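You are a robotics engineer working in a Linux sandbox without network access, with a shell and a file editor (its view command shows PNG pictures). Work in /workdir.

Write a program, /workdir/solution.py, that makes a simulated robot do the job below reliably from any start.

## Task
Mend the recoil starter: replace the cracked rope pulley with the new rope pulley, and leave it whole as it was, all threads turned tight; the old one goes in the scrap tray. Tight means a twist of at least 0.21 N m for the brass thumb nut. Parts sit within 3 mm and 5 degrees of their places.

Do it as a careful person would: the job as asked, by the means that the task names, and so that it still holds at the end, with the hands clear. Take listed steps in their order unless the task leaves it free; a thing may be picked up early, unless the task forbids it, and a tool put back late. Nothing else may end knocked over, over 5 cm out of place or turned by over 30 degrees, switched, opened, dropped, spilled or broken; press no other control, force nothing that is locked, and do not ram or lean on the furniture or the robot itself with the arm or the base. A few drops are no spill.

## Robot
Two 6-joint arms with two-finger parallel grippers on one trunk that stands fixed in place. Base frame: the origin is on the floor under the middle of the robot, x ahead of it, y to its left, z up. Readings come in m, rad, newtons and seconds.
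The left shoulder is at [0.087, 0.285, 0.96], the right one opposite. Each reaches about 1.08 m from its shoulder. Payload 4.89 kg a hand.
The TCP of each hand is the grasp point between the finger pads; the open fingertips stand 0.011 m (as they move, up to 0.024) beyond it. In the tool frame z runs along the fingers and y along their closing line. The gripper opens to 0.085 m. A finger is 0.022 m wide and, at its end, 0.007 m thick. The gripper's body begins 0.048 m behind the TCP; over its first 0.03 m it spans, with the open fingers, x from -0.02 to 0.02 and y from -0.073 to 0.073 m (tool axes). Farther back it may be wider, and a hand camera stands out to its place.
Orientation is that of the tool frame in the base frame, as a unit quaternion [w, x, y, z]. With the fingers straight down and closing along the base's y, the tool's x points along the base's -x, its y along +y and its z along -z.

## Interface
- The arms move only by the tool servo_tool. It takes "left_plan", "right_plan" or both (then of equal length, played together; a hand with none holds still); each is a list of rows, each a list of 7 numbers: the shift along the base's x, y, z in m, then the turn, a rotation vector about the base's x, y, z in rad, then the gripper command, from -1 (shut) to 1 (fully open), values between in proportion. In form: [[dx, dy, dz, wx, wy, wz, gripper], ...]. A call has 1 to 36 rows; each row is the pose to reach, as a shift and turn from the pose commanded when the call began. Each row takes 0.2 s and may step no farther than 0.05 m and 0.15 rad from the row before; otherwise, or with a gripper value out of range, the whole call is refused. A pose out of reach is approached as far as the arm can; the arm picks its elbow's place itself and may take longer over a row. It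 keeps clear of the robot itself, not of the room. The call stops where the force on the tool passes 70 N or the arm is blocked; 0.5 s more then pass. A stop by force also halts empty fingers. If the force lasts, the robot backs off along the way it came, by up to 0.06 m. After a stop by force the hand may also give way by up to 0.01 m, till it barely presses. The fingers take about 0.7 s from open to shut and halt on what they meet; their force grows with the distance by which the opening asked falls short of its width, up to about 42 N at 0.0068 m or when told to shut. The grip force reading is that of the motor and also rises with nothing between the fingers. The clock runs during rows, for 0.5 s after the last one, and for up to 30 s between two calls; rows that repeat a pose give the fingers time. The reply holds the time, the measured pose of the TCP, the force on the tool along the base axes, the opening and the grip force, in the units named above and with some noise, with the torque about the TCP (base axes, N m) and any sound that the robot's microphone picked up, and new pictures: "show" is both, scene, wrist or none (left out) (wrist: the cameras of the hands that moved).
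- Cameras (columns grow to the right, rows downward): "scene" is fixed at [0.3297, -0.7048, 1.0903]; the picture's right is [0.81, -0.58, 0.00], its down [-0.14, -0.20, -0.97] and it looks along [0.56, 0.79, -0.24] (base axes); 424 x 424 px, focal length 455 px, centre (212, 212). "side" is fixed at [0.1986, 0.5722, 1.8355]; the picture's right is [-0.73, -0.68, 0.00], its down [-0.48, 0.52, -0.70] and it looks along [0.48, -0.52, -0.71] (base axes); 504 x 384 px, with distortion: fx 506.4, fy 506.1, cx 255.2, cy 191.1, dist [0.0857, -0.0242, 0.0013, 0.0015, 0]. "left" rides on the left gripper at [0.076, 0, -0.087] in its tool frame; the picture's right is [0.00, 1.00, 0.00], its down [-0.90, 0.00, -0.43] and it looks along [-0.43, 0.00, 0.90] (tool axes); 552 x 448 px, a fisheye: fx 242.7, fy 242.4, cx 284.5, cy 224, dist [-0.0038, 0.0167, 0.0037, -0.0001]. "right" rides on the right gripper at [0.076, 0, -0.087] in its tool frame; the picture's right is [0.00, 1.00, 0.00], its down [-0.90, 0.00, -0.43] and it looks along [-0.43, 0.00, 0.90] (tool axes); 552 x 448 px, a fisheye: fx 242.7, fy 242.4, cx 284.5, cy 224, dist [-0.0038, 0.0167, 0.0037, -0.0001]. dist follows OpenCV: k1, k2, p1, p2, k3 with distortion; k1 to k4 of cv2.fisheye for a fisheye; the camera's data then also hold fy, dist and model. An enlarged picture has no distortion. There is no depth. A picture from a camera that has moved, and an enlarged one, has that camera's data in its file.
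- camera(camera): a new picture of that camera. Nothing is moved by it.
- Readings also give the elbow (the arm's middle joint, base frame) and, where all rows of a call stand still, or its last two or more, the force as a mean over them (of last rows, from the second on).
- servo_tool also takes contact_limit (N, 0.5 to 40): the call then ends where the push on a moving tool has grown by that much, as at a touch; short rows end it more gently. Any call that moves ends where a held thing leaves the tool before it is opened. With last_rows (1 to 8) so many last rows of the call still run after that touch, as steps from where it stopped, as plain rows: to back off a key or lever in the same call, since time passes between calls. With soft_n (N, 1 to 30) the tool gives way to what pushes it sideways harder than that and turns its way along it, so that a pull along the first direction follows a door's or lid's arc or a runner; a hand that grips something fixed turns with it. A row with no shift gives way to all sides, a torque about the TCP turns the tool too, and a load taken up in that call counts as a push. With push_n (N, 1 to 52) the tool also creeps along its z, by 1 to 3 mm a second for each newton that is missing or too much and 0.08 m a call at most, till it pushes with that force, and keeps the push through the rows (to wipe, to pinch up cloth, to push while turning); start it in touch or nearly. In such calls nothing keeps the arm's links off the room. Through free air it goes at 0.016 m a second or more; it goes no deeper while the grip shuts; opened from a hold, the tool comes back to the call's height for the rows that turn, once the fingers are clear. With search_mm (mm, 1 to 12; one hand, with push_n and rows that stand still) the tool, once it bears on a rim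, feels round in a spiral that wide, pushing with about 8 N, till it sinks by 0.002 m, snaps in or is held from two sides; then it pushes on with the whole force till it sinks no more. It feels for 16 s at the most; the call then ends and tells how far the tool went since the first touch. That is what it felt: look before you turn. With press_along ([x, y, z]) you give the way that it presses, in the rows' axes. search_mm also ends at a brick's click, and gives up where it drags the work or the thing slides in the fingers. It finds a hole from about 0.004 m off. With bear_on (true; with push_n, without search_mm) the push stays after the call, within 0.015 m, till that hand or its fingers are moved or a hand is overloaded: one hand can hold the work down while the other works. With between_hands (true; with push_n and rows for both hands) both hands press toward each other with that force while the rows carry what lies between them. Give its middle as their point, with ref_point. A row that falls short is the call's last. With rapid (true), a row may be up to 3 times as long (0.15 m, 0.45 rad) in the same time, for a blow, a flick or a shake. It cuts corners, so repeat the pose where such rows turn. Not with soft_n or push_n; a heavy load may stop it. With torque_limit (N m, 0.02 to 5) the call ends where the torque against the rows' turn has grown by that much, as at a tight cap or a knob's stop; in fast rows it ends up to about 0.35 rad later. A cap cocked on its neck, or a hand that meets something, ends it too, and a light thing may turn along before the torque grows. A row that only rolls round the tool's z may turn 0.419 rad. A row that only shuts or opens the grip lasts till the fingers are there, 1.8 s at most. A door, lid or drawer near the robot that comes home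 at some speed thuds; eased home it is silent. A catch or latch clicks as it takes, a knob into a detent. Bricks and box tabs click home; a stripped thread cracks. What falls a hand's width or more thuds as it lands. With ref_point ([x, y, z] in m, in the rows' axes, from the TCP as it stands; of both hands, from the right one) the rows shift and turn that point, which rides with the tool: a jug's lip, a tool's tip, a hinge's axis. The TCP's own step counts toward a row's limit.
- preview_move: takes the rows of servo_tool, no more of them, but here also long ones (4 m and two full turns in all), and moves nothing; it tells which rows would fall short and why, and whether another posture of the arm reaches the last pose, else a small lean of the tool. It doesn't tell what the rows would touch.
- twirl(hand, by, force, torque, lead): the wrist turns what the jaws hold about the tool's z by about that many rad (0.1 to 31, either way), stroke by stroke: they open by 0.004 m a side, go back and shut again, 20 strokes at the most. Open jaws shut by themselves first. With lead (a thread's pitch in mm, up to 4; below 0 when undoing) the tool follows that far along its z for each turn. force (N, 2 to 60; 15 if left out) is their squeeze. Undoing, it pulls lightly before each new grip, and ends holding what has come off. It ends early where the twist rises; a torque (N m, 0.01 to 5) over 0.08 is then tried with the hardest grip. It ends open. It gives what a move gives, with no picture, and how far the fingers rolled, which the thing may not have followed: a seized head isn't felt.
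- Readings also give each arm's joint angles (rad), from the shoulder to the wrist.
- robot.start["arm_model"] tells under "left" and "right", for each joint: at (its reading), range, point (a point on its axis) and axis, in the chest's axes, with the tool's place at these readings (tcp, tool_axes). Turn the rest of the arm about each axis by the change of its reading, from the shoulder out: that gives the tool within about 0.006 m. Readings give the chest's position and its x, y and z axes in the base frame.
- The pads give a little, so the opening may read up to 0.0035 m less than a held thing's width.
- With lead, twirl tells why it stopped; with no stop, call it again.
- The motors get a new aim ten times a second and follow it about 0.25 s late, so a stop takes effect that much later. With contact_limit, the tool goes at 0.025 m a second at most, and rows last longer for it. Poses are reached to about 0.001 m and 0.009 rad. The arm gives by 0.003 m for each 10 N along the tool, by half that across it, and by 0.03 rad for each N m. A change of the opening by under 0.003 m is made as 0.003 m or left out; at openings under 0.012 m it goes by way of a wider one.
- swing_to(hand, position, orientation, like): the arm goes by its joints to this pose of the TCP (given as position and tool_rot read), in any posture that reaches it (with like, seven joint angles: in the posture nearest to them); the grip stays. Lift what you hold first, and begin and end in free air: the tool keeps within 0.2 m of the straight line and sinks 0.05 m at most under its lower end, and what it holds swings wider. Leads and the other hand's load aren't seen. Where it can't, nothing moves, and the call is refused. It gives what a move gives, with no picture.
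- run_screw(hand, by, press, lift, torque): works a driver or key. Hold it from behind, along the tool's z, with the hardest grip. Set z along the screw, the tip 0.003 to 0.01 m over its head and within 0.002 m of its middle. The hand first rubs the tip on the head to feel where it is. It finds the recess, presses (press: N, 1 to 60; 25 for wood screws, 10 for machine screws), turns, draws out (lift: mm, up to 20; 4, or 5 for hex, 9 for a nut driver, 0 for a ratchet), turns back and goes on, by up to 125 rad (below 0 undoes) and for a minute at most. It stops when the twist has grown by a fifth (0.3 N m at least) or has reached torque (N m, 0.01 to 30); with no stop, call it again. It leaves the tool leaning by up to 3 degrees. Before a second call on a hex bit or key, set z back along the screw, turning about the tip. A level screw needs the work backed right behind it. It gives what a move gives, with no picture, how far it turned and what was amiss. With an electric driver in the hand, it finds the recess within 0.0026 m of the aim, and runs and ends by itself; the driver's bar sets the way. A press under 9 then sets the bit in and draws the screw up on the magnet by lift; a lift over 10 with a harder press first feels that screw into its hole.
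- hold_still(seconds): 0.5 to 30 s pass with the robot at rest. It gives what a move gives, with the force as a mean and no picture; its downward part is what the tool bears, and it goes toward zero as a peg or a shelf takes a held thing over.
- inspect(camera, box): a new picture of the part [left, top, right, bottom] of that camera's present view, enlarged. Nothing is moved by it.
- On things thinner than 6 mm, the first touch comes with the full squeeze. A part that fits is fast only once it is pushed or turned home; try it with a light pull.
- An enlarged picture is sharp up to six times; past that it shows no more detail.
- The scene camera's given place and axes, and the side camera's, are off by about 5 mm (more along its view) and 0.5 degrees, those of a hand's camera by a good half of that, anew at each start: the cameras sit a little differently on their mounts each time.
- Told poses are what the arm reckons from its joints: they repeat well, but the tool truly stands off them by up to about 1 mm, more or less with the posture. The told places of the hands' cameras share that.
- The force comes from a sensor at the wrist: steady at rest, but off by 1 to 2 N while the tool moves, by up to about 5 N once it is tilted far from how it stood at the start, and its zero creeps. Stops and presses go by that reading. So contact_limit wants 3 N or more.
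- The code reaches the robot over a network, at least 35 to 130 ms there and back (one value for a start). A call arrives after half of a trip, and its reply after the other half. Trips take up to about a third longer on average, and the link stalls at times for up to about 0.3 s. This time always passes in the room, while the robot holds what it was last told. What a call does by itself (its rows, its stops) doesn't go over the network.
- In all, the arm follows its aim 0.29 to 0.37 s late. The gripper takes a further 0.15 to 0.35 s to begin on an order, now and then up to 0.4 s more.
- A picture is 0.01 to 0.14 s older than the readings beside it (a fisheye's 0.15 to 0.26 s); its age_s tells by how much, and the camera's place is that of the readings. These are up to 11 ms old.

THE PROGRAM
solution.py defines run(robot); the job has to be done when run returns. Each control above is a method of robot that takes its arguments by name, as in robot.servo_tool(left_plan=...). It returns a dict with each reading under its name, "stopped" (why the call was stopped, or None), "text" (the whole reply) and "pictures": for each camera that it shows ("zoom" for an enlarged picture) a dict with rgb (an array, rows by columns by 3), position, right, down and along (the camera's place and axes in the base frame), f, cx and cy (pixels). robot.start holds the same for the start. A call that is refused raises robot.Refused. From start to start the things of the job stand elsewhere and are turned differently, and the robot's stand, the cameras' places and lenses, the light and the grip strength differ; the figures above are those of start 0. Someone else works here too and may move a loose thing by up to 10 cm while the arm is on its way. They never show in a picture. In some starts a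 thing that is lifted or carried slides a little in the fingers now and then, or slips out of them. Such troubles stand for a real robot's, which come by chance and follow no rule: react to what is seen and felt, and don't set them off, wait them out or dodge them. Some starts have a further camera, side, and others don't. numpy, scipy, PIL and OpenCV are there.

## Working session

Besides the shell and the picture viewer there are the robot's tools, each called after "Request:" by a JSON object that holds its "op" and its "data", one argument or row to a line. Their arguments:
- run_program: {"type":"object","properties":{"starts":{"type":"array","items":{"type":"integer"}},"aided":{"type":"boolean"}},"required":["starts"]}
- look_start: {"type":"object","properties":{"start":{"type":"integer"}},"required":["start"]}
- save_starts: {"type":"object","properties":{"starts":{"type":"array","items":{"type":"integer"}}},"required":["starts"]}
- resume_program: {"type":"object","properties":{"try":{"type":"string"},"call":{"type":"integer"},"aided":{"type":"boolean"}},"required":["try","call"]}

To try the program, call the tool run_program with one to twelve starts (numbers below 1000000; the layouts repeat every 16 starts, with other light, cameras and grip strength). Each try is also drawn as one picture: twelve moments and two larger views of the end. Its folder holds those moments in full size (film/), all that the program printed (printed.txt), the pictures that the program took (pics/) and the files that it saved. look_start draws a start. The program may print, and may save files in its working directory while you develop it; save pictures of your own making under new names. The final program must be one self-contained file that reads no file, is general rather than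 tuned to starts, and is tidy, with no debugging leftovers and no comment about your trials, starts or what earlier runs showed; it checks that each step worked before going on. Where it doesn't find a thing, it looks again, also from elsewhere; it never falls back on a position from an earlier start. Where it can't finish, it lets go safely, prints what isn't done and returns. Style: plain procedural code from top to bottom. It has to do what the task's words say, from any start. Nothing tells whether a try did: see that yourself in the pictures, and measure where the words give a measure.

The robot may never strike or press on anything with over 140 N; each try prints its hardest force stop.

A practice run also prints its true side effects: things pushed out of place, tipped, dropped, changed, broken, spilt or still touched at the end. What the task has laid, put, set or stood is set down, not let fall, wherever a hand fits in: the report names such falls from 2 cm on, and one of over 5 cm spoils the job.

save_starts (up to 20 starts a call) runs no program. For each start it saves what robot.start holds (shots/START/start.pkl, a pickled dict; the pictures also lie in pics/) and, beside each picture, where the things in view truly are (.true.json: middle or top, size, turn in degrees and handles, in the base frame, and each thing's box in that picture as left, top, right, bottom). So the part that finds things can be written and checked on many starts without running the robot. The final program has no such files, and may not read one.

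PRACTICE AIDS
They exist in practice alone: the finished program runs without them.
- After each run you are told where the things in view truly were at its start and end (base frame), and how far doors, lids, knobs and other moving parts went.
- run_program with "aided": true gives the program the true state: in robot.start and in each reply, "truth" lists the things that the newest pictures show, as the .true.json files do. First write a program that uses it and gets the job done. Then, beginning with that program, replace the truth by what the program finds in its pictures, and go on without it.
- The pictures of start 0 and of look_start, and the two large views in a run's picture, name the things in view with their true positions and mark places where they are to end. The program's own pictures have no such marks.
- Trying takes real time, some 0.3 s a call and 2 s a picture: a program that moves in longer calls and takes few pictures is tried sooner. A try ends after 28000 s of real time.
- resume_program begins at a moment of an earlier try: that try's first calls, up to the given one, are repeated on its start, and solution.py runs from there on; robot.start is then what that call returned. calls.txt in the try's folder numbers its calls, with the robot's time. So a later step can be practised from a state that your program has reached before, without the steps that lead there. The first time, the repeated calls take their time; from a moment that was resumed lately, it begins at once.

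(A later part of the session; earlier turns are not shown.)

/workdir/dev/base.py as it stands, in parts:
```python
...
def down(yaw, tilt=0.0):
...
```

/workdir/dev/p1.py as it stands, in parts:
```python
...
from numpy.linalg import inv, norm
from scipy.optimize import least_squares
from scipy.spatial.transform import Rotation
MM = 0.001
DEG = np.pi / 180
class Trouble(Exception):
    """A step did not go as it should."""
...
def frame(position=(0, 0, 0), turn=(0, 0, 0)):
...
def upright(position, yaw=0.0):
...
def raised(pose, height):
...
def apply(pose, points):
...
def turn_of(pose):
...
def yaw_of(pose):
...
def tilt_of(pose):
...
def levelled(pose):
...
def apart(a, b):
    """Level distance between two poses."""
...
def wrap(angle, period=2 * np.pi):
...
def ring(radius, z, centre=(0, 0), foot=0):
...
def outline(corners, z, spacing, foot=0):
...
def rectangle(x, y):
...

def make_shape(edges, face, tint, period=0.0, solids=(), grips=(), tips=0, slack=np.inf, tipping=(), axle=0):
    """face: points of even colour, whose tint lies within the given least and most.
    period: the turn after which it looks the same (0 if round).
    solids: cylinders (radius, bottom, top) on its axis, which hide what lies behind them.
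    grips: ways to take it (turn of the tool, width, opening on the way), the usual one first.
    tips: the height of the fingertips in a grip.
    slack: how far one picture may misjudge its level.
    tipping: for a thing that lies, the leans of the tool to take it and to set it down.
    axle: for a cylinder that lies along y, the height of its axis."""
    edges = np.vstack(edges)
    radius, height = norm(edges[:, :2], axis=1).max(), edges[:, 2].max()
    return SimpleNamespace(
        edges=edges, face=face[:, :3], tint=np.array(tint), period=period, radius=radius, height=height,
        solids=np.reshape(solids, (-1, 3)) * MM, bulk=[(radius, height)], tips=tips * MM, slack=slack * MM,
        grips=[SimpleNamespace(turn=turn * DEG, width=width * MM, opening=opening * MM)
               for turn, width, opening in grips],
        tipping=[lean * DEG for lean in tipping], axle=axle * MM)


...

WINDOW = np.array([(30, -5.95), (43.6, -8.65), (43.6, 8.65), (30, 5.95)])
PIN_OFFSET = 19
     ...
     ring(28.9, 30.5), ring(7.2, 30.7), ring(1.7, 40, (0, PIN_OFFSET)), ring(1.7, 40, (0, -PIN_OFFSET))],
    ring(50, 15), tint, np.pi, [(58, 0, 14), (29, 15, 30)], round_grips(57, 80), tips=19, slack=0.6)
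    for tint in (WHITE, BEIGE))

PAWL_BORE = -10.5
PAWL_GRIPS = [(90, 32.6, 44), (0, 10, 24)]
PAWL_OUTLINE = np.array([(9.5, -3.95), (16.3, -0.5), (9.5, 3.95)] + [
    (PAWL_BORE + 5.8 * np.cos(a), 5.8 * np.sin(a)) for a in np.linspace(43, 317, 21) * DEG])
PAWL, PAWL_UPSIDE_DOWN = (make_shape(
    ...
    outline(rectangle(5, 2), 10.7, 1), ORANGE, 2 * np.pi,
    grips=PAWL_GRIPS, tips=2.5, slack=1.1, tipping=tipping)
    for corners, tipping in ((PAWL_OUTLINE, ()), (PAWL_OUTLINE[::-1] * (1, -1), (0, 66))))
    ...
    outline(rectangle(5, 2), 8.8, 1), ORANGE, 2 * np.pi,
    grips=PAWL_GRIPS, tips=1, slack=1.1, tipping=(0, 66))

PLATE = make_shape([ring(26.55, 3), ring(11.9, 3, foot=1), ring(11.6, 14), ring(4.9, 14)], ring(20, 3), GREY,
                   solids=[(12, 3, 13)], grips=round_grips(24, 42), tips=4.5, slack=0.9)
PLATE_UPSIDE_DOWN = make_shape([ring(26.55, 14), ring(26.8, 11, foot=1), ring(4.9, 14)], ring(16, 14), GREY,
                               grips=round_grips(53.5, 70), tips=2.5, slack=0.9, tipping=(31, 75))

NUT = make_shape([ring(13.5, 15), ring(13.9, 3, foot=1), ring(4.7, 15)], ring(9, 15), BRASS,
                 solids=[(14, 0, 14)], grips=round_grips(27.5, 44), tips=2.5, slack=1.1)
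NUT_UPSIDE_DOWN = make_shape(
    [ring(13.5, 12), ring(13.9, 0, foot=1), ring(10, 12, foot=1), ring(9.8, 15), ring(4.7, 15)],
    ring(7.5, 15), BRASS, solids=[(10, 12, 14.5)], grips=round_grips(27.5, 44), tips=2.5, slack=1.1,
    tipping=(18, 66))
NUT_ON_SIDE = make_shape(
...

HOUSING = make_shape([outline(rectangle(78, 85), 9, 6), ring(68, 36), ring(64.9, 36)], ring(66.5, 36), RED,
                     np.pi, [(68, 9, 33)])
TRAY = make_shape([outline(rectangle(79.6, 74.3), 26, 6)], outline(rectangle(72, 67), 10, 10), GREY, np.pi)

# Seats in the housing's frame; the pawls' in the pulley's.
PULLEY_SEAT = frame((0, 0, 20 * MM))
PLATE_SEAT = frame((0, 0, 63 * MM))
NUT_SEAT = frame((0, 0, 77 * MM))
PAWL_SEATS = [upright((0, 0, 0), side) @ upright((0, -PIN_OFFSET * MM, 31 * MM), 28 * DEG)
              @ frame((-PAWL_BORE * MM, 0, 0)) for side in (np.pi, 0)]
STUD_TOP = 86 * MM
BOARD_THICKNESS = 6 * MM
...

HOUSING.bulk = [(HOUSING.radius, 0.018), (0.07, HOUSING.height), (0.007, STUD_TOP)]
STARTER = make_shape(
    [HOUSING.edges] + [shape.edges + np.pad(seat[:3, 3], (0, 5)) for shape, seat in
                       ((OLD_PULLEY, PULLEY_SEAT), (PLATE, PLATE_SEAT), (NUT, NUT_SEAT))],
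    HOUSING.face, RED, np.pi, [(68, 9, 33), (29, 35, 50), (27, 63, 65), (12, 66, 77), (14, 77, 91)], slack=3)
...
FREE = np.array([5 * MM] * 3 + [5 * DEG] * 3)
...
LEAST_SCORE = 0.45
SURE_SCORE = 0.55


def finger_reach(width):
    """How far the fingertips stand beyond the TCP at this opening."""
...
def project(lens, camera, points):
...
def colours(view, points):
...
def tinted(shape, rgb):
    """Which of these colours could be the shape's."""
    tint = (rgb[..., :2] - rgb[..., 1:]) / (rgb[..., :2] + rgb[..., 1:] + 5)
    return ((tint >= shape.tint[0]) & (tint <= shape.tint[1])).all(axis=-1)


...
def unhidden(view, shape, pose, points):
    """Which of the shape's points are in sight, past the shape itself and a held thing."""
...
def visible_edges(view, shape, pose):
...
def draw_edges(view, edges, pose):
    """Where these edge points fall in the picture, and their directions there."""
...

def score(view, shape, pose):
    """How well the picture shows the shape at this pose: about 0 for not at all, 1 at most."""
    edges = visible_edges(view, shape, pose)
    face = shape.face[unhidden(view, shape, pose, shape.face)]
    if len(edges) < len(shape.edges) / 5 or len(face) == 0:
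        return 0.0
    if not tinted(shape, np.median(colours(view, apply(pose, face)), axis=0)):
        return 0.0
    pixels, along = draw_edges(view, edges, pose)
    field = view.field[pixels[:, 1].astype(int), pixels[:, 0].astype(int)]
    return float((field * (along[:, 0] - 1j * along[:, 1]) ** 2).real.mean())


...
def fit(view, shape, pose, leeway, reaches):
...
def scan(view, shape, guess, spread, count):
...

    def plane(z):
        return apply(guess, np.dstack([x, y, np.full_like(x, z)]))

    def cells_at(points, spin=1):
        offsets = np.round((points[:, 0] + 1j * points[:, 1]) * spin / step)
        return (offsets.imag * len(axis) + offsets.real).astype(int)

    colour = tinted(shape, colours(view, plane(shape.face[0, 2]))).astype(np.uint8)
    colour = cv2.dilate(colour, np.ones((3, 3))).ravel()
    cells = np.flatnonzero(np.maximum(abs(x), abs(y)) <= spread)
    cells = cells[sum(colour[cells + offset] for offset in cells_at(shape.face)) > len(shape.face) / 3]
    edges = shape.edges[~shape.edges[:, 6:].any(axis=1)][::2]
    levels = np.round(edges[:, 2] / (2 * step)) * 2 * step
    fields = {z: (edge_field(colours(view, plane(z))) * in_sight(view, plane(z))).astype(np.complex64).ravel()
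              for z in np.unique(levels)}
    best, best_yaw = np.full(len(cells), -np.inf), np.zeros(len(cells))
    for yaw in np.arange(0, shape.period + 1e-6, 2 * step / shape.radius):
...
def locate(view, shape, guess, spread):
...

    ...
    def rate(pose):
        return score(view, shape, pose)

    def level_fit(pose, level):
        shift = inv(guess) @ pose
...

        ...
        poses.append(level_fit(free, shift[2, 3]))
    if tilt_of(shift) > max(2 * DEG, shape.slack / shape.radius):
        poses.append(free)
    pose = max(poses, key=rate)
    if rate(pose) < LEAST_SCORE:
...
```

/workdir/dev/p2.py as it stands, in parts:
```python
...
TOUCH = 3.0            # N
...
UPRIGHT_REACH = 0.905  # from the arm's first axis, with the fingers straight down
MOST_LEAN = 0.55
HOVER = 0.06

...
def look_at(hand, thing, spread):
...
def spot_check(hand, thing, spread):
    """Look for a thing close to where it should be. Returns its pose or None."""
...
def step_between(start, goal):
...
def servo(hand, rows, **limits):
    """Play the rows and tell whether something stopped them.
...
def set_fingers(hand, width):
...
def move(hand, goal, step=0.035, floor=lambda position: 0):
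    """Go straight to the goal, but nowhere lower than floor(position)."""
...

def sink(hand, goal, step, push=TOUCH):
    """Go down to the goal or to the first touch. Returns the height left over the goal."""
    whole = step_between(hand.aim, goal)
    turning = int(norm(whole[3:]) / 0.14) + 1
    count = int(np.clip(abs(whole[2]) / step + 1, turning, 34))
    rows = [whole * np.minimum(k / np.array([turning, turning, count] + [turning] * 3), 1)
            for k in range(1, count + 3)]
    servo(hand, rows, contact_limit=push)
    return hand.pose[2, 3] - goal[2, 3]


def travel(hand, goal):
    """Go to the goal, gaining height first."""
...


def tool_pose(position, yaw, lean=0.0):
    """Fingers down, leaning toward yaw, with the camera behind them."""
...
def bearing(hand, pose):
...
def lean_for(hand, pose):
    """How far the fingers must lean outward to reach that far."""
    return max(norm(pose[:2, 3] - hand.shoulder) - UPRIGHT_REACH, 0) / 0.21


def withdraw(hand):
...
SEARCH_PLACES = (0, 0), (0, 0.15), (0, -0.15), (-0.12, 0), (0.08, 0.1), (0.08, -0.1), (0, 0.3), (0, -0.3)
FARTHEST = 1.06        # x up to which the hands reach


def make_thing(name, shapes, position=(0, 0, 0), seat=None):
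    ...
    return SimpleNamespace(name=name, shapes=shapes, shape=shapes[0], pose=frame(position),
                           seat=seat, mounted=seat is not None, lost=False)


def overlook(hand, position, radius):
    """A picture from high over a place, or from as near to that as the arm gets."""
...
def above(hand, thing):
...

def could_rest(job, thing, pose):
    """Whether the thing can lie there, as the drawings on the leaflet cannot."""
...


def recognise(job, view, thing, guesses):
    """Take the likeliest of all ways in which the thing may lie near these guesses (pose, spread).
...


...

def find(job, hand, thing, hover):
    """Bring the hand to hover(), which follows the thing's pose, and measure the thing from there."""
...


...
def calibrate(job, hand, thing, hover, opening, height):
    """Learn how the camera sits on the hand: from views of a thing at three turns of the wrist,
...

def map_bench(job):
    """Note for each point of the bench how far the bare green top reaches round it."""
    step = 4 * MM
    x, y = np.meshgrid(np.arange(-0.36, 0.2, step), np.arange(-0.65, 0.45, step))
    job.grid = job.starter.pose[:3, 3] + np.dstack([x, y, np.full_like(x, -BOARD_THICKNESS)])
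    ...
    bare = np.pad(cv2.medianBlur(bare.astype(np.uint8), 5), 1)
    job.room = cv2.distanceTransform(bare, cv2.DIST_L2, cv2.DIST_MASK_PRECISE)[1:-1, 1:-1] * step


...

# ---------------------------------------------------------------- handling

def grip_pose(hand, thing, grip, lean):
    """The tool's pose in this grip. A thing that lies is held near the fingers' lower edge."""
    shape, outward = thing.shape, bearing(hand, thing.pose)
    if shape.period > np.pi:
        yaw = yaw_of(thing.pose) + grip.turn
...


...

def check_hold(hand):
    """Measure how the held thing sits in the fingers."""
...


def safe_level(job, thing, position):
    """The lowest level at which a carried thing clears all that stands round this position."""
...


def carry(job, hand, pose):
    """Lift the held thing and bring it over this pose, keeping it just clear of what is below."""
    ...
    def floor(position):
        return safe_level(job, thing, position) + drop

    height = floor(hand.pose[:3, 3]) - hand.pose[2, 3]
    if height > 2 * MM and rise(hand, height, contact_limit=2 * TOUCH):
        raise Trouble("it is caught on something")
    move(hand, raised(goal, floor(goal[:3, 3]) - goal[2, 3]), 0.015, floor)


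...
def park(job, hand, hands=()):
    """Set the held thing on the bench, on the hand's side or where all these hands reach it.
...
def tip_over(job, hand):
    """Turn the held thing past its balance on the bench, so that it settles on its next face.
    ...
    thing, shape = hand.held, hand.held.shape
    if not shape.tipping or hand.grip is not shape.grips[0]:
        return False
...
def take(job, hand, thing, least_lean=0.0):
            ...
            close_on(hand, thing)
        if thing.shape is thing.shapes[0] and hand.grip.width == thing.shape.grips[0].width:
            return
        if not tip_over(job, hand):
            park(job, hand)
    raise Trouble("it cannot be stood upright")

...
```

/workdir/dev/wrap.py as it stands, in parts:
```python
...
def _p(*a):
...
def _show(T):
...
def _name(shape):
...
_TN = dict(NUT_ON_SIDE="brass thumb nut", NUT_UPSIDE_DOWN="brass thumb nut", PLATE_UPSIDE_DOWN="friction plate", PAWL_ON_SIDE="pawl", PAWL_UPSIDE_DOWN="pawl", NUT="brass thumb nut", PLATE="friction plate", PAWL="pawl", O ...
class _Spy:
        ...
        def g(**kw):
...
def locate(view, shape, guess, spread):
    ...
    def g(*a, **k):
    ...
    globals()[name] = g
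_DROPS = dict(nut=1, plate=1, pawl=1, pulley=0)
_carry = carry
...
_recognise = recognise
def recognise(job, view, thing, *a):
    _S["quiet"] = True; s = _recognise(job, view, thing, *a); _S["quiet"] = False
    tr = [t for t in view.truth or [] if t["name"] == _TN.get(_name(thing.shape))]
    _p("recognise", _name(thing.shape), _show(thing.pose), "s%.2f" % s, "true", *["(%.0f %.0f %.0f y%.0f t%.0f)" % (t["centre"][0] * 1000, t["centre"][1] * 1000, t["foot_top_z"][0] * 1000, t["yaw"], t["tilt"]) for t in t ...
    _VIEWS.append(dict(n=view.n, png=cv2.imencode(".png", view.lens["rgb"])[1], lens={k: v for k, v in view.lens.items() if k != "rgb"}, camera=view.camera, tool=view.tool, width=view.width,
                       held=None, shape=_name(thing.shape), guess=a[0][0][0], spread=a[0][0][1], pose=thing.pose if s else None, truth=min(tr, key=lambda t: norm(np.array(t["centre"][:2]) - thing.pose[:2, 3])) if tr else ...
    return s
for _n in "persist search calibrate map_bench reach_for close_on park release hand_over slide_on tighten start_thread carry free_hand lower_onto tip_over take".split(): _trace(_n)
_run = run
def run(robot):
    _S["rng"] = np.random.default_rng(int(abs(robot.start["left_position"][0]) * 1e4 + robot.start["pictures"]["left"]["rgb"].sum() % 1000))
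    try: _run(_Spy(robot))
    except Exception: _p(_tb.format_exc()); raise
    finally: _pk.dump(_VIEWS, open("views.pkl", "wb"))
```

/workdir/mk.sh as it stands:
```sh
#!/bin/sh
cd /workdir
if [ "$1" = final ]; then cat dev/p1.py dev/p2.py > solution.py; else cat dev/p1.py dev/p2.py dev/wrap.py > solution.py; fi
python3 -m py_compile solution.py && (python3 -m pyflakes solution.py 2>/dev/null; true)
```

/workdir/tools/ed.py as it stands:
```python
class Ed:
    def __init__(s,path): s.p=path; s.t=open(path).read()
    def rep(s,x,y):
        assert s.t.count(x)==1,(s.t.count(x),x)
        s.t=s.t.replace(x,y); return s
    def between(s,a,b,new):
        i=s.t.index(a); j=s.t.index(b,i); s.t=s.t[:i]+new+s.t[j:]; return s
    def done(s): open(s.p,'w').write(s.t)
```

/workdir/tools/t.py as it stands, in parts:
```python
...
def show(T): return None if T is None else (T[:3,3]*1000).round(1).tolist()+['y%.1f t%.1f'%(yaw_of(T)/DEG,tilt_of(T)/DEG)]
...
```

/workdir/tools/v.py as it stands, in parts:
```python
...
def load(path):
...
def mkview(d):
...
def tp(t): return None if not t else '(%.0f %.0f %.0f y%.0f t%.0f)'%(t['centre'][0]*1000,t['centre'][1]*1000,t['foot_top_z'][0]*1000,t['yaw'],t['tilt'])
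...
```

View /tmp/v.png

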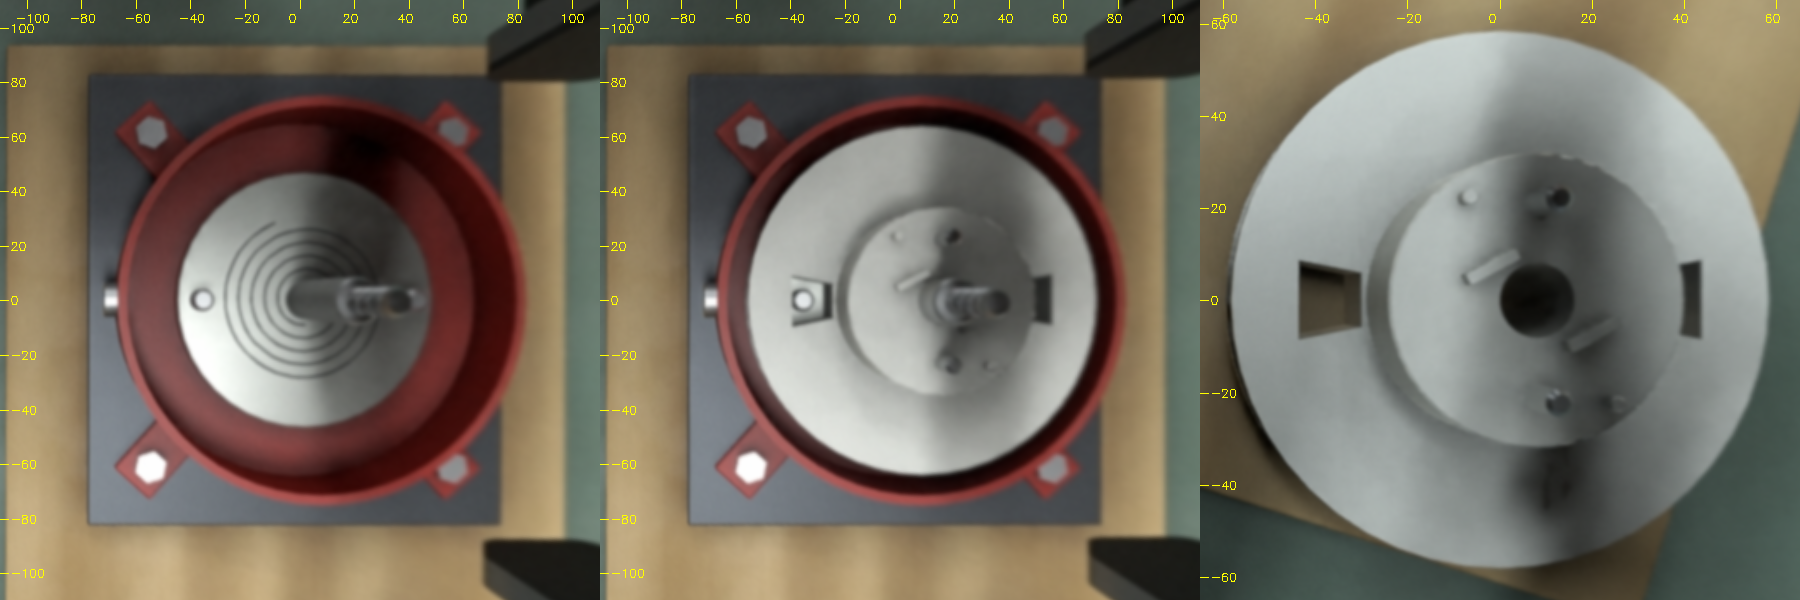

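```bash
cd /workdir && cp dev/p1.py dev/p1_v3.py && cp dev/p2.py dev/p2_v3.py && python3 - <<'E'
import sys; sys.path[:0]=['tools']
from ed import Ed
e=Ed('dev/p1.py')
e.between('def make_shape(','WINDOW = ','''def make_shape(edges, face, tint, period=0.0, solids=(), relief=(), grips=(), tips=0, slack=np.inf,
               tipping=(), axle=0):
    """face: points of even colour, whose tint lies within the given least and most.
    period: the turn after which it looks the same (0 if round).
    solids: cylinders (radius, bottom, top) on its axis, which hide what lies behind them.
    relief: blocks (height, outer, inner, x, y, half x, half y) to keep clear of. Each covers what
        lies between inner and outer from a rectangle, and is mirrored in both axes.
    grips: ways to take it (turn of the tool, width, opening on the way), the usual one first.
        Each is also kept with the tool turned about, and shifted along the pads.
    tips: the height of the fingertips in a grip.
    slack: how far one picture may misjudge its level.
    tipping: for a thing that lies, the leans of the tool to take it and to set it down.
    axle: for a cylinder that lies along y, the height of its axis."""
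    edges = np.vstack(edges)
    radius, height = norm(edges[:, :2], axis=1).max(), edges[:, 2].max()
    relief = [np.pad(block, (0, 7 - len(block))) * MM for block in relief or [(height / MM, radius / MM)]]
    grips = [SimpleNamespace(turn=(turn + about) * DEG, width=width * MM, opening=opening * MM,
                             shift=shift * MM, usual=shift == 0 and width == grips[0][1])
             for shift in (0, 4, -4, 8, -8) for turn, width, opening in grips for about in (0, 180)]
    return SimpleNamespace(
        edges=edges, face=face[:, :3], tint=np.array(tint), period=period, radius=radius, height=height,
        solids=np.reshape(solids, (-1, 3)) * MM, relief=relief, grips=grips, tips=tips * MM,
        slack=slack * MM, tipping=[lean * DEG for lean in tipping], axle=axle * MM)


def round_grips(width, opening):
    return [(turn, width, opening) for turn in (0, 90, 45, -45)]


# Tints are hue in degrees and saturation.
WHITE = (-180, 0), (180, 0.22)
GREY = (-180, 0), (180, 0.33)
BEIGE = (26, 0.2), (64, 0.55)
RED = (-14, 0.3), (14, 1)
ORANGE = (13, 0.3), (34, 1)
BRASS = (27, 0.45), (56, 1)

''')
e.rep('''    ring(50, 15), tint, np.pi, [(58, 0, 14), (29, 15, 30)], round_grips(57, 80), tips=19, slack=0.6)
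''','''    ring(50, 15), tint, np.pi, solids=[(58, 0, 14), (29, 15, 30)],
    relief=[(15, 58), (31, 29), (40, 2, 0, 0, PIN_OFFSET)], grips=round_grips(57, 80), tips=19, slack=0.6)
''')
e.rep('''PAWL_GRIPS = [(90, 32.6, 44), (0, 10, 24)]
''','''PAWL_GRIPS = [(90, 32.6, 44), (0, 10, 24)]
PAWL_RELIEF = [(11, 5.8, 0, 0, 0, 10.5)]
''')
e.rep('''    grips=PAWL_GRIPS, tips=2.5,''','''    relief=PAWL_RELIEF, grips=PAWL_GRIPS, tips=2.5,''')
e.rep('''    grips=PAWL_GRIPS, tips=1,''','''    relief=PAWL_RELIEF, grips=PAWL_GRIPS, tips=1,''')
e.rep('''PLATE = make_shape([ring(26.55, 3), ring(11.9, 3, foot=1), ring(11.6, 14), ring(4.9, 14)], ring(20, 3), GREY,
                   solids=[(12, 3, 13)], grips=round_grips(24, 42), tips=4.5, slack=0.9)
PLATE_UPSIDE_DOWN = make_shape([ring(26.55, 14), ring(26.8, 11, foot=1), ring(4.9, 14)], ring(16, 14), GREY,
                               grips=round_grips(53.5, 70), tips=2.5, slack=0.9, tipping=(31, 75))

NUT = make_shape([ring(13.5, 15), ring(13.9, 3, foot=1), ring(4.7, 15)], ring(9, 15), BRASS,
                 solids=[(14, 0, 14)], grips=round_grips(27.5, 44), tips=2.5, slack=1.1)
''','''PLATE = make_shape(
    [ring(26.55, 3), ring(11.9, 3, foot=1), ring(11.6, 14), ring(4.9, 14)], ring(20, 3), GREY,
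    solids=[(12, 3, 13)], relief=[(3, 27), (14, 11.5)], grips=round_grips(24, 42), tips=4.5, slack=0.9)
PLATE_UPSIDE_DOWN = make_shape(
    [ring(26.55, 14), ring(26.8, 11, foot=1), ring(4.9, 14)], ring(16, 14), GREY,
    grips=round_grips(53.5, 70), tips=2.5, slack=0.9, tipping=(31, 75))

NUT = make_shape(
    [ring(13.5, 15), ring(13.9, 3, foot=1), ring(4.7, 15)], ring(9, 15), BRASS,
    solids=[(14, 0, 14)], grips=round_grips(27.5, 44), tips=2.5, slack=1.1)
''')
e.between('HOUSING = make_shape(','# Seats in','''HOUSING = make_shape(
    [outline(rectangle(78, 85), 9, 6), ring(68, 36), ring(64.9, 36)], ring(66.5, 36), RED, np.pi,
    solids=[(68, 9, 33)],
    relief=[(9, 0, 0, 0, 0, 78, 85), (36, 68, 65), (63, 7), (86, 4), (18, 11, 0, 54, 60), (30, 6, 0, 69)])
TRAY = make_shape(
    [outline(rectangle(79.6, 74.3), 26, 6)], outline(rectangle(72, 67), 10, 10), GREY, np.pi,
    relief=[(4, 0, 0, 0, 0, 79, 74), (26, 3, 0, 77, 0, 0, 72), (26, 3, 0, 0, 72, 77)])

''')
e.rep('''HOUSING.bulk = [(HOUSING.radius, 0.018), (0.07, HOUSING.height), (0.007, STUD_TOP)]
''','')
e.rep('''SURE_SCORE = 0.55
''','''SURE_SCORE = 0.55
NEAR = 0.025           # a thing that is sought farther off than this must also have its colour
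''')
e.rep('''    tint = (rgb[..., :2] - rgb[..., 1:]) / (rgb[..., :2] + rgb[..., 1:] + 5)
    return ((tint >= shape.tint[0]) & (tint <= shape.tint[1])).all(axis=-1)
''','''    tint = cv2.cvtColor(rgb.reshape(len(rgb), -1, 3) + 2, cv2.COLOR_RGB2HSV).reshape(rgb.shape)[..., :2]
    tint[..., 0] = wrap(tint[..., 0], 360)
    return ((tint >= shape.tint[0]) & (tint <= shape.tint[1])).all(axis=-1)
''')
e.between('def score(','    pixels, along = draw_edges(view, edges, pose)\n    field','''def has_colour(view, shape, pose):
    face = shape.face[unhidden(view, shape, pose, shape.face)]
    return len(face) > 0 and tinted(shape, colours(view, apply(pose, face))).mean() > 0.4


def score(view, shape, pose):
    """How well the picture shows the shape at this pose: about 0 for not at all, 1 at most."""
    edges = visible_edges(view, shape, pose)
    if len(edges) < len(shape.edges) / 5:
        return 0.0
''')
e.rep('''    colour = tinted(shape, colours(view, plane(shape.face[0, 2]))).astype(np.uint8)
    colour = cv2.dilate(colour, np.ones((3, 3))).ravel()
    cells = np.flatnonzero(np.maximum(abs(x), abs(y)) <= spread)
    cells = cells[sum(colour[cells + offset] for offset in cells_at(shape.face)) > len(shape.face) / 3]
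''','''    cells = np.flatnonzero(np.maximum(abs(x), abs(y)) <= spread)
    if spread > NEAR:
        colour = tinted(shape, colours(view, plane(shape.face[0, 2]))).astype(np.uint8)
        colour = cv2.dilate(colour, np.ones((3, 3))).ravel()
        cells = cells[sum(colour[cells + offset] for offset in cells_at(shape.face)) > len(shape.face) / 3]
''')
e.rep('''        return score(view, shape, pose)

    def level_fit''','''        return score(view, shape, pose) if spread <= NEAR or has_colour(view, shape, pose) else 0.0

    def level_fit''')
e.rep('''    if tilt_of(shift) > max(2 * DEG, shape.slack / shape.radius):
        poses.append(free)
''','''    if tilt_of(shift) > max(2 * DEG, shape.slack / shape.radius):
        poses += [free, fit(view, shape, free, 2 * FREE, (10, 10, 6, 6, 4, 2))]
''')
e.rep('''from scipy.optimize import''','''from scipy.ndimage import map_coordinates
from scipy.optimize import''')
e.done()

e=Ed('dev/p2.py')
e.between('def sink(','def travel(','''def sink(hand, goal, step, push=TOUCH):
    """Go down to the goal or to the first touch. Returns the height left over the goal."""
    whole = step_between(hand.aim, goal)
    count = min(int(max(norm(whole[:3]) / step, norm(whole[3:]) / 0.14)) + 1, 34)
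    servo(hand, [whole * min(k / count, 1) for k in range(1, count + 3)], contact_limit=push)
    return hand.pose[2, 3] - goal[2, 3]


''')
e.rep('''FARTHEST = 1.06        # x up to which the hands reach
''','''FARTHEST = 1.06        # x up to which the hands reach
MAP_STEP = 4 * MM
''')
e.rep('''seat=seat, mounted=seat is not None, lost=False)''','''seat=seat, mounted=seat is not None, lost=False, failed_grips=[])''')
e.between('def could_rest(','def find(job','''def level_at(job, thing, points, margin=1.5 * MM, slope=10):
    """For each point the level of all but this thing under it or within the margin.
    Farther off, a level falls away by the slope."""
    cells = (points[:, :2] - job.grid[0, 0, :2]) / MAP_STEP
    off_board = map_coordinates(job.off_board, cells.T[::-1], order=1, mode="nearest") > margin
    level = job.starter.pose[2, 3] - BOARD_THICKNESS * off_board
    for other in job.parts + [job.tray, job.starter]:
        if other is not thing and not other.lost:
            local = abs(apply(inv(levelled(other.pose)), points)[:, :2])
            for height, outer, inner, *box in other.shape.relief:
                distance = norm(np.maximum(abs(local - box[:2]) - box[2:], 0), axis=1)
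                gap = np.maximum(distance - outer, inner - distance) - margin
                level = np.maximum(level, other.pose[2, 3] + height - slope * np.maximum(gap, 0))
    return level


def could_rest(job, thing, shape, pose):
    """Whether the thing can lie there, as the drawings on the leaflet cannot."""
    if thing is job.starter:
        return tilt_of(pose) < 10 * DEG
    points = apply(pose, shape.edges[:, :3])
    lowest = job.starter.pose[2, 3] - BOARD_THICKNESS
    return lowest - 0.02 < points[:, 2].min() and pose[2, 3] < level_at(job, thing, points).max() + 0.02


def recognise(job, view, thing, guesses):
    """The ways (score, shape, pose) in which the thing may lie near these guesses (pose, spread),
    the likeliest for each place and the likeliest of those first."""
    for twin in job.pawls:
        if thing in job.pawls and twin is not thing:
            pixels = project(view.lens, view.camera, apply(twin.pose, twin.shape.edges[:, :3]))
            cv2.fillConvexPoly(view.image, cv2.convexHull(pixels.astype(np.int32)), 0)
    ways = [(shape, locate(view, shape, *guess)) for shape in thing.shapes for guess in guesses]
    ways = [(score(view, shape, pose), shape, pose) for shape, pose in ways
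            if pose is not None and could_rest(job, thing, shape, pose)]
    ways.sort(key=lambda way: -way[0])
    return [way for k, way in enumerate(ways) if all(apart(way[2], other[2]) > 0.02 for other in ways[:k])]


def search(job, hand, thing, spread):
    """Look widely for a thing, from one place after another, and check it from close by."""
    start = frame((*thing.pose[:2, 3], job.starter.pose[2, 3]))
    for place in SEARCH_PLACES:
        guess = frame((*place, 0)) @ start
        view = overlook(hand, guess[:3, 3], spread + 0.03)
        guess[0, 3] = min(guess[0, 3], FARTHEST - spread)
        guesses = [(guess, spread)]
        if thing.shape is STARTER:
            guesses += [(raised(guess, level), spread) for level in (0.025, -0.025, 0.05, -0.05)]
        elif thing in job.parts:
            guesses += [(raised(job.starter.pose, level), 0.06) for level in (0.03, 0.055, 0.08)]
        for _, thing.shape, thing.pose in recognise(job, view, thing, guesses)[:3]:
            travel(hand, above(hand, thing))
            ways = recognise(job, look_at(hand, thing, 0.03), thing, [(levelled(thing.pose), 0.03)])
            if ways and ways[0][0] > SURE_SCORE:
                _, thing.shape, thing.pose = ways[0]
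                return
    thing.pose = start
    raise Trouble(f"the {thing.name} is nowhere to be seen")


''')
e.rep('''    step = 4 * MM
    x, y = np.meshgrid(np.arange(-0.36, 0.2, step), np.arange(-0.65, 0.45, step))''','''    x, y = np.meshgrid(np.arange(-0.36, 0.2, MAP_STEP), np.arange(-0.65, 0.45, MAP_STEP))''')
e.rep('''[1:-1, 1:-1] * step''','''[1:-1, 1:-1] * MAP_STEP''')
e.between('def grip_pose(','def check_hold(','''def grip_pose(hand, thing, grip, lean, share=0.0):
    """The tool's pose in this grip, following this share of the thing's tilt.
    A thing that lies is held near the fingers' lower edge."""
    shape, outward = thing.shape, bearing(hand, thing.pose)
    if shape.period > np.pi:
        yaw = yaw_of(thing.pose)
    else:
        yaw = outward if lean else wrap(yaw_of(thing.pose), np.pi) * bool(shape.period)
    shift = grip.shift + (5 * MM if shape.tipping and not lean else 0)
    pads = tool_pose((0, 0, shape.tips + 4 * MM + 0.011 * np.sin(lean) - shape.height / 2), outward, lean)
    tool = upright((0, 0, 4 * MM - finger_reach(grip.width)), outward - yaw - grip.turn) @ frame((shift, 0, 0))
    tilt = turn_of(thing.pose @ inv(levelled(thing.pose)))
    return frame(apply(thing.pose, np.array([0, 0, shape.height / 2])), share * tilt) @ pads @ tool


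def hand_outline(grip):
    """Points on the fingers as they come in and close, on the gripper and on its camera."""
    tip, side = finger_reach(grip.width), grip.opening / 2
    fingers = [(0.011, y, tip) for y in np.linspace(grip.width / 2, side + 0.007, 4)]
    body = [(0.011, side + 0.016, tip - 0.02), (0.02, 0.073, -0.048), (0.04, 0.04, -0.09)]
    points = [(k * x, y, z) for x, y, z in fingers + body for k in (-1, 0, 1)] + [(0.1, 0.02, -0.075)]
    return np.array([(x, k * y, z - back) for x, y, z in points for k in (-1, 1) for back in (0, 0.025)])


def plan_grip(job, hand, thing, least_lean):
    """Choose a grip that has room, is in reach and has not failed. Returns the tool's pose in it."""
    shape, options = thing.shape, []
    lean = max(lean_for(hand, thing.pose), least_lean)
    if lean > MOST_LEAN:
        raise Trouble(f"it is too far for the {hand.name} hand")
    for rank, grip in enumerate(shape.grips):
        for share in (1, 0.5, 0) if tilt_of(thing.pose) > 6 * DEG else (0,):
            pose = grip_pose(hand, thing, grip, max([lean] + shape.tipping[:rank == 0]), share)
            points = apply(pose, hand_outline(grip))
            lift = max((level_at(job, thing, points) + MM - points[:, 2]).max(), 0)
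            overreach = lean_for(hand, pose @ frame((0, 0, -HAND_LENGTH))) > 0.04
            overturn = abs(wrap(yaw_of(pose) - bearing(hand, pose))) > 2.7
            askew = abs(pose[:3, 1] @ thing.pose[:3, 2])
            cost = (2 * max(lift - 2 * MM, 0) / MM + 20 * askew + 6 * thing.failed_grips.count(grip)
                    + 100 * (overreach or overturn) + rank / len(shape.grips) - share)
            options.append((cost, grip, raised(pose, min(lift, MOST_LIFT))))
    _, hand.grip, pose = min(options, key=lambda option: option[0])
    return pose


def reach_for(job, hand, thing, least_lean=0.0):
    """Bring the open fingers round a thing, trying one grip after another till they find room,
    and see that it is still between them."""
    def plan():
        return plan_grip(job, hand, thing, least_lean)

    if thing.lost:
        search(job, hand, thing, 0.16)
    if not hand.calibrated:
        calibrate(job, hand, thing, lambda: raised(plan(), HOVER), thing.shape.grips[0].opening, 15 * MM)
    for _ in range(4):
        find(job, hand, thing, lambda: plan() @ frame((0, 0, -HOVER)))
        goal = plan()
        set_fingers(hand, hand.grip.opening)
        move(hand, goal @ frame((0, 0, -0.045)))
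        short = sink(hand, goal, 5 * MM)
        if short < 4 * MM:
            break
        thing.failed_grips.append(hand.grip)
        move(hand, goal @ frame((0, 0, -HOVER)))
    else:
        raise Trouble("the fingers find no room round it")
    pose = spot_check(hand, thing, 8 * MM)
    if pose is None or apart(pose, thing.pose) > (hand.grip.opening - hand.grip.width) / 3:
        raise Trouble("it is no longer between the fingers")
    level = goal[2, 3] + (short + 2 * MM if short > 1.5 * MM else 0)
    goal, thing.pose = levelled(pose) @ inv(levelled(thing.pose)) @ goal, pose
    move(hand, raised(goal, level - goal[2, 3]))


def close_on(hand, thing, squeeze=8 * MM):
    set_fingers(hand, hand.grip.width - squeeze)
    if abs(hand.width - hand.grip.width) > 3 * MM:
        thing.failed_grips.append(hand.grip)
        set_fingers(hand, hand.grip.opening)
        raise Trouble("the fingers did not close on it properly")
    hand.held, hand.hold, thing.lost = thing, inv(hand.pose) @ thing.pose, False


''')
e.between('def safe_level(','def carry(','')
e.rep('''        return safe_level(job, thing, position) + drop
''','''        level = level_at(job, thing, position[None], thing.shape.radius + 0.025, 1)[0]
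        return max(level + 8 * MM, job.starter.pose[2, 3] + 0.018) + drop
''')
e.rep('''        raise Trouble("it is caught on something")
''','''        raise Trouble("it is caught on something")
    thing.failed_grips = []
''')
e.rep('''# ---------------------------------------------------------------- handling

''','''# ---------------------------------------------------------------- handling

MOST_LIFT = 4 * MM     # by which the fingertips may stay over their usual height


''')
e.rep('''MOST_LEAN = 0.55
''','''HAND_LENGTH = 0.21     # from the wrist to the TCP
MOST_LEAN = 0.55
''')
e.rep('''UPRIGHT_REACH, 0) / 0.21''','''UPRIGHT_REACH, 0) / HAND_LENGTH''')
e.rep('''    if not shape.tipping or hand.grip is not shape.grips[0]:''','''    if not shape.tipping or not hand.grip.usual:''')
e.rep('''        if thing.shape is thing.shapes[0] and hand.grip.width == thing.shape.grips[0].width:
            return
        if not tip_over(job, hand):
            park(job, hand)
''','''        if thing.shape is thing.shapes[0] and hand.grip.usual:
            return
        if not tip_over(job, hand):
            park(job, hand)
            thing.lost = True
''')
e.rep('''    map_bench(job)
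    withdraw(left)
''','''    map_bench(job)
    job.off_board = job.room
    withdraw(left)
''')
e.done()
e=Ed('dev/wrap.py')
e.between('def recognise(','for _n in','''def recognise(job, view, thing, *a):
    _S["quiet"] = True; ways = _recognise(job, view, thing, *a); _S["quiet"] = False
    tr = [t for t in view.truth or [] if t["name"] == _TN.get(_name(thing.shape))]
    s, shape, pose = ways[0] if ways else (0, thing.shape, None)
    _p("recognise", *[_name(w[1]) + _show(w[2]) + "s%.2f" % w[0] for w in ways], "true", *["(%.0f %.0f %.0f y%.0f t%.0f)" % (t["centre"][0] * 1000, t["centre"][1] * 1000, t["foot_top_z"][0] * 1000, t["yaw"], t["tilt"]) for t in tr])
    _VIEWS.append(dict(n=view.n, png=cv2.imencode(".png", view.lens["rgb"])[1], lens={k: v for k, v in view.lens.items() if k != "rgb"}, camera=view.camera, tool=view.tool, width=view.width,
                       held=None, shape=_name(shape), guess=a[0][0][0], spread=a[0][0][1], pose=pose, truth=min(tr, key=lambda t: norm(np.array(t["centre"][:2]) - (thing.pose if pose is None else pose)[:2, 3])) if tr else None, wide=True))
    return ways
_plan = plan_grip
def plan_grip(job, hand, thing, *a):
    pose = _plan(job, hand, thing, *a); g = hand.grip
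    if g is not thing.shape.grips[0] or tilt_of(thing.pose) > 6 * DEG: _p("plan", _name(thing.shape), "turn %.0f w%.0f shift %.0f" % (g.turn / DEG, g.width / MM, g.shift / MM), _show(pose))
    return pose
''')
e.rep('_DROPS = dict(nut=1, plate=1, pawl=1, pulley=0)','_DROPS = dict(nut=0, plate=0, pawl=1, pulley=0)')
e.done()
E
./mk.sh; cat tools/relo.py; sed -n 1,40p tools/t.py
```

```text
import sys; sys.path[:0]=['dev','tools']
from v import *
for d in load(sys.argv[1]):
    if len(sys.argv)>2 and d.shape not in sys.argv[2].split(','): continue
    v=mkview(d); sh=getattr(p1,d.shape); t=time.time(); P=locate(v,sh,d.guess,d.spread); t=time.time()-t
    F=fit(v,sh,P if P is not None else d.guess,FREE,(6,4,2))
    print(d.n,d.shape,'guess z %.1f'%(d.guess[2,3]*1000),show(P),'%.2f'%(score(v,sh,P) if P is not None else 0),'free',show(F),'%.2f'%score(v,sh,F),tp(d.truth),'%.1fs'%t)
import sys,pickle,json,time; sys.path[:0]=['dev','tools']
from p1 import *
from mont import mont
np.set_printoptions(suppress=True,precision=1,linewidth=170)
def qpose(p,q): return frame(p,Rotation.from_quat([*q[1:],q[0]]).as_rotvec())
def mkhand(l,corr=np.eye(4),width=0.085): return SimpleNamespace(pose=qpose(l['pos'],l['quat']),width=width,held=None,correction=corr)
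def show(T): return None if T is None else (T[:3,3]*1000).round(1).tolist()+['y%.1f t%.1f'%(yaw_of(T)/DEG,tilt_of(T)/DEG)]
def draw(v,shape,T,scale=1.0,im=None,col=(0,255,0)):
    if im is None: im=cv2.resize(np.ascontiguousarray(v.lens['rgb'][...,::-1]),None,fx=scale,fy=scale,interpolation=cv2.INTER_CUBIC)
    if T is not None:
        E=visible_edges(v,shape,T)
        for u in project(v.lens,v.camera,apply(T,E[:,:3])): cv2.circle(im,(int((u[0]*scale-0.5)*8),int((u[1]*scale-0.5)*8)),7,col,-1,cv2.LINE_AA,3)
    return im
def warm(v,shape,T):
    r,_,b=colours(v,apply(T,shape.face)).T; return float(np.median((r-b)/(r+b+5)))
```

```bash
cd /workdir && export OMP_NUM_THREADS=1 && python3 - <<'E'
import sys; sys.path[:0]=['tools']
from ed import Ed
e=Ed('dev/p2.py')
e.rep('''    points = apply(pose, shape.edges[:, :3])
    lowest = job.starter.pose[2, 3] - BOARD_THICKNESS
    return lowest - 0.02 < points[:, 2].min() and pose[2, 3] < level_at(job, thing, points).max() + 0.02
''','''    highest = level_at(job, thing, apply(pose, shape.edges[:, :3])).max()
    return tilt_of(pose) < 55 * DEG and job.starter.pose[2, 3] - 0.026 < pose[2, 3] < highest + 0.02
''').done()
E
cat > tools/regr.py <<'E'
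import sys,glob; sys.path[:0]=['dev','tools']
from v import *
import collections
S=collections.defaultdict(list)
for p in sys.argv[1:]:
    for d in load(p):
        if getattr(d,'wide',0) or d.spread>0.025: continue
        v=mkview(d); sh=getattr(p1,d.shape); P=locate(v,sh,d.guess,d.spread)
        s=score(v,sh,P) if P is not None else 0
        if P is not None: S[d.shape].append(s)
        if (P is None)!=(d.pose is None) or (P is not None and (norm(P[:3,3]-d.pose[:3,3])>0.001 or abs(tilt_of(P)-tilt_of(d.pose))>2*DEG)):
            print(p[5:],d.n,d.shape,'was',show(d.pose),'now',show(P),'%.2f'%s,tp(d.truth),flush=True)
for k,a in S.items(): print(k,len(a),np.percentile(a,[0,5,50]).round(2))
E
timeout 560 python3 tools/regr.py runs/019_start3 runs/019_start4 runs/019_start8 runs/020_start5 runs/020_start13 runs/020_start9 runs/023_start21 runs/023_start28
```

```text
019_start4 28 STARTER was None now [856.4, 288.6, 766.4, 'y-179.2 t3.7'] 0.56 (855 290 746 y-90 t0)
019_start4 33 STARTER was [856.2, 289.9, 765.7, 'y-179.7 t0.0'] now [856.7, 284.6, 751.4, 'y-179.8 t0.1'] 0.88 (855 290 746 y-90 t0)
019_start4 36 STARTER was None now [850.6, 289.4, 755.1, 'y179.9 t0.0'] 0.65 (855 290 746 y-90 t0)
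019_start8 122 PAWL was [782.2, 397.3, 837.7, 'y-90.4 t0.2'] now [783.4, 397.4, 836.1, 'y-89.5 t0.2'] 0.74 (783 398 838 y-91 t0)
020_start5 124 PAWL was None now [912.5, 237.2, 813.4, 'y42.1 t20.2'] 0.68 (915 226 797 y28 t0)
020_start5 157 PAWL was [817.3, 257.2, 814.0, 'y74.4 t14.6'] now [820.1, 240.2, 820.3, 'y-74.3 t18.7'] 0.48 (806 286 744 y166 t90)
023_start21 111 NUT was [869.2, 402.6, 761.1, 'y-0.6 t4.5'] now [868.0, 403.0, 762.5, 'y-0.6 t3.1'] 0.56 (866 402 766 y91 t179)
023_start21 235 PAWL_ON_SIDE was None now [794.3, 398.8, 765.6, 'y46.1 t0.4'] 0.64 (915 226 797 y28 t0)
023_start21 237 PAWL_ON_SIDE was None now [794.3, 398.8, 763.6, 'y45.6 t0.1'] 0.62 (915 226 797 y28 t0)
023_start21 239 PAWL_ON_SIDE was None now [794.3, 398.8, 763.6, 'y45.5 t0.1'] 0.63 (915 226 797 y28 t0)
023_start21 278 PAWL_UPSIDE_DOWN was None now [778.5, 422.1, 739.8, 'y-4.6 t0.0'] 0.96 (915 226 797 y28 t0)
023_start21 293 PAWL_UPSIDE_DOWN was None now [778.6, 422.1, 739.9, 'y-4.7 t0.0'] 0.96 (915 226 797 y28 t0)
023_start21 313 PAWL_UPSIDE_DOWN was None now [778.4, 418.6, 763.5, 'y0.3 t0.0'] 0.87 (915 226 797 y28 t0)
023_start21 333 PAWL_UPSIDE_DOWN was None now [777.7, 418.1, 763.7, 'y-0.8 t0.2'] 0.91 (915 226 797 y28 t0)
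023_start21 353 PAWL_UPSIDE_DOWN was None now [778.6, 419.3, 762.8, 'y0.2 t0.1'] 0.88 (915 226 797 y28 t0)
023_start21 373 PAWL_UPSIDE_DOWN was None now [778.6, 418.0, 763.8, 'y-0.5 t0.1'] 0.90 (915 226 797 y28 t0)
023_start28 211 PAWL_ON_SIDE was None now [883.7, 318.1, 740.2, 'y44.4 t0.0'] 0.85 (884 318 738 y44 t90)
023_start28 219 PAWL_ON_SIDE was None now [883.6, 318.1, 740.2, 'y44.3 t0.0'] 0.83 (884 318 738 y44 t90)
023_start28 227 PAWL_ON_SIDE was None now [883.7, 318.2, 740.2, 'y44.3 t0.0'] 0.86 (884 318 738 y44 t90)
023_start28 235 PAWL_ON_SIDE was None now [884.0, 318.2, 740.2, 'y44.5 t0.0'] 0.85 (884 318 738 y44 t90)
023_start28 243 PAWL_ON_SIDE was None now [883.6, 318.2, 740.2, 'y44.6 t0.0'] 0.85 (884 318 738 y44 t90)
023_start28 251 PAWL_ON_SIDE was None now [884.0, 318.0, 740.2, 'y44.5 t0.0'] 0.86 (884 318 738 y44 t90)
023_start28 259 PAWL_ON_SIDE was None now [883.8, 318.2, 740.2, 'y44.4 t0.0'] 0.86 (884 318 738 y44 t90)
STARTER 39 [0.6 0.8 0.9]
HOUSING 51 [0.9 0.9 0.9]
NUT 51 [0.6 0.6 0.8]
PLATE 44 [0.7 0.7 0.8]
PAWL 74 [0.5 0.5 0.9]
OLD_PULLEY 16 [0.7 0.7 0.8]
TRAY 9 [0.9 0.9 0.9]
NEW_PULLEY 46 [0.7 0.7 0.8]
PAWL_ON_SIDE 28 [0.6 0.6 0.9]
PAWL_UPSIDE_DOWN 24 [0.8 0.8 0.9]
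```

```bash
cd /workdir && python3 - <<'E'
import sys; sys.path[:0]=['tools']
from ed import Ed
e=Ed('dev/p1.py')
e.rep('''        return score(view, shape, pose) if spread <= NEAR or has_colour(view, shape, pose) else 0.0
''','''        doubt = 0.0 if has_colour(view, shape, pose) else 0.1 if spread <= NEAR else 1.0
        return score(view, shape, pose) - doubt
''').done()
E
./mk.sh
```

```text
(no output)
```

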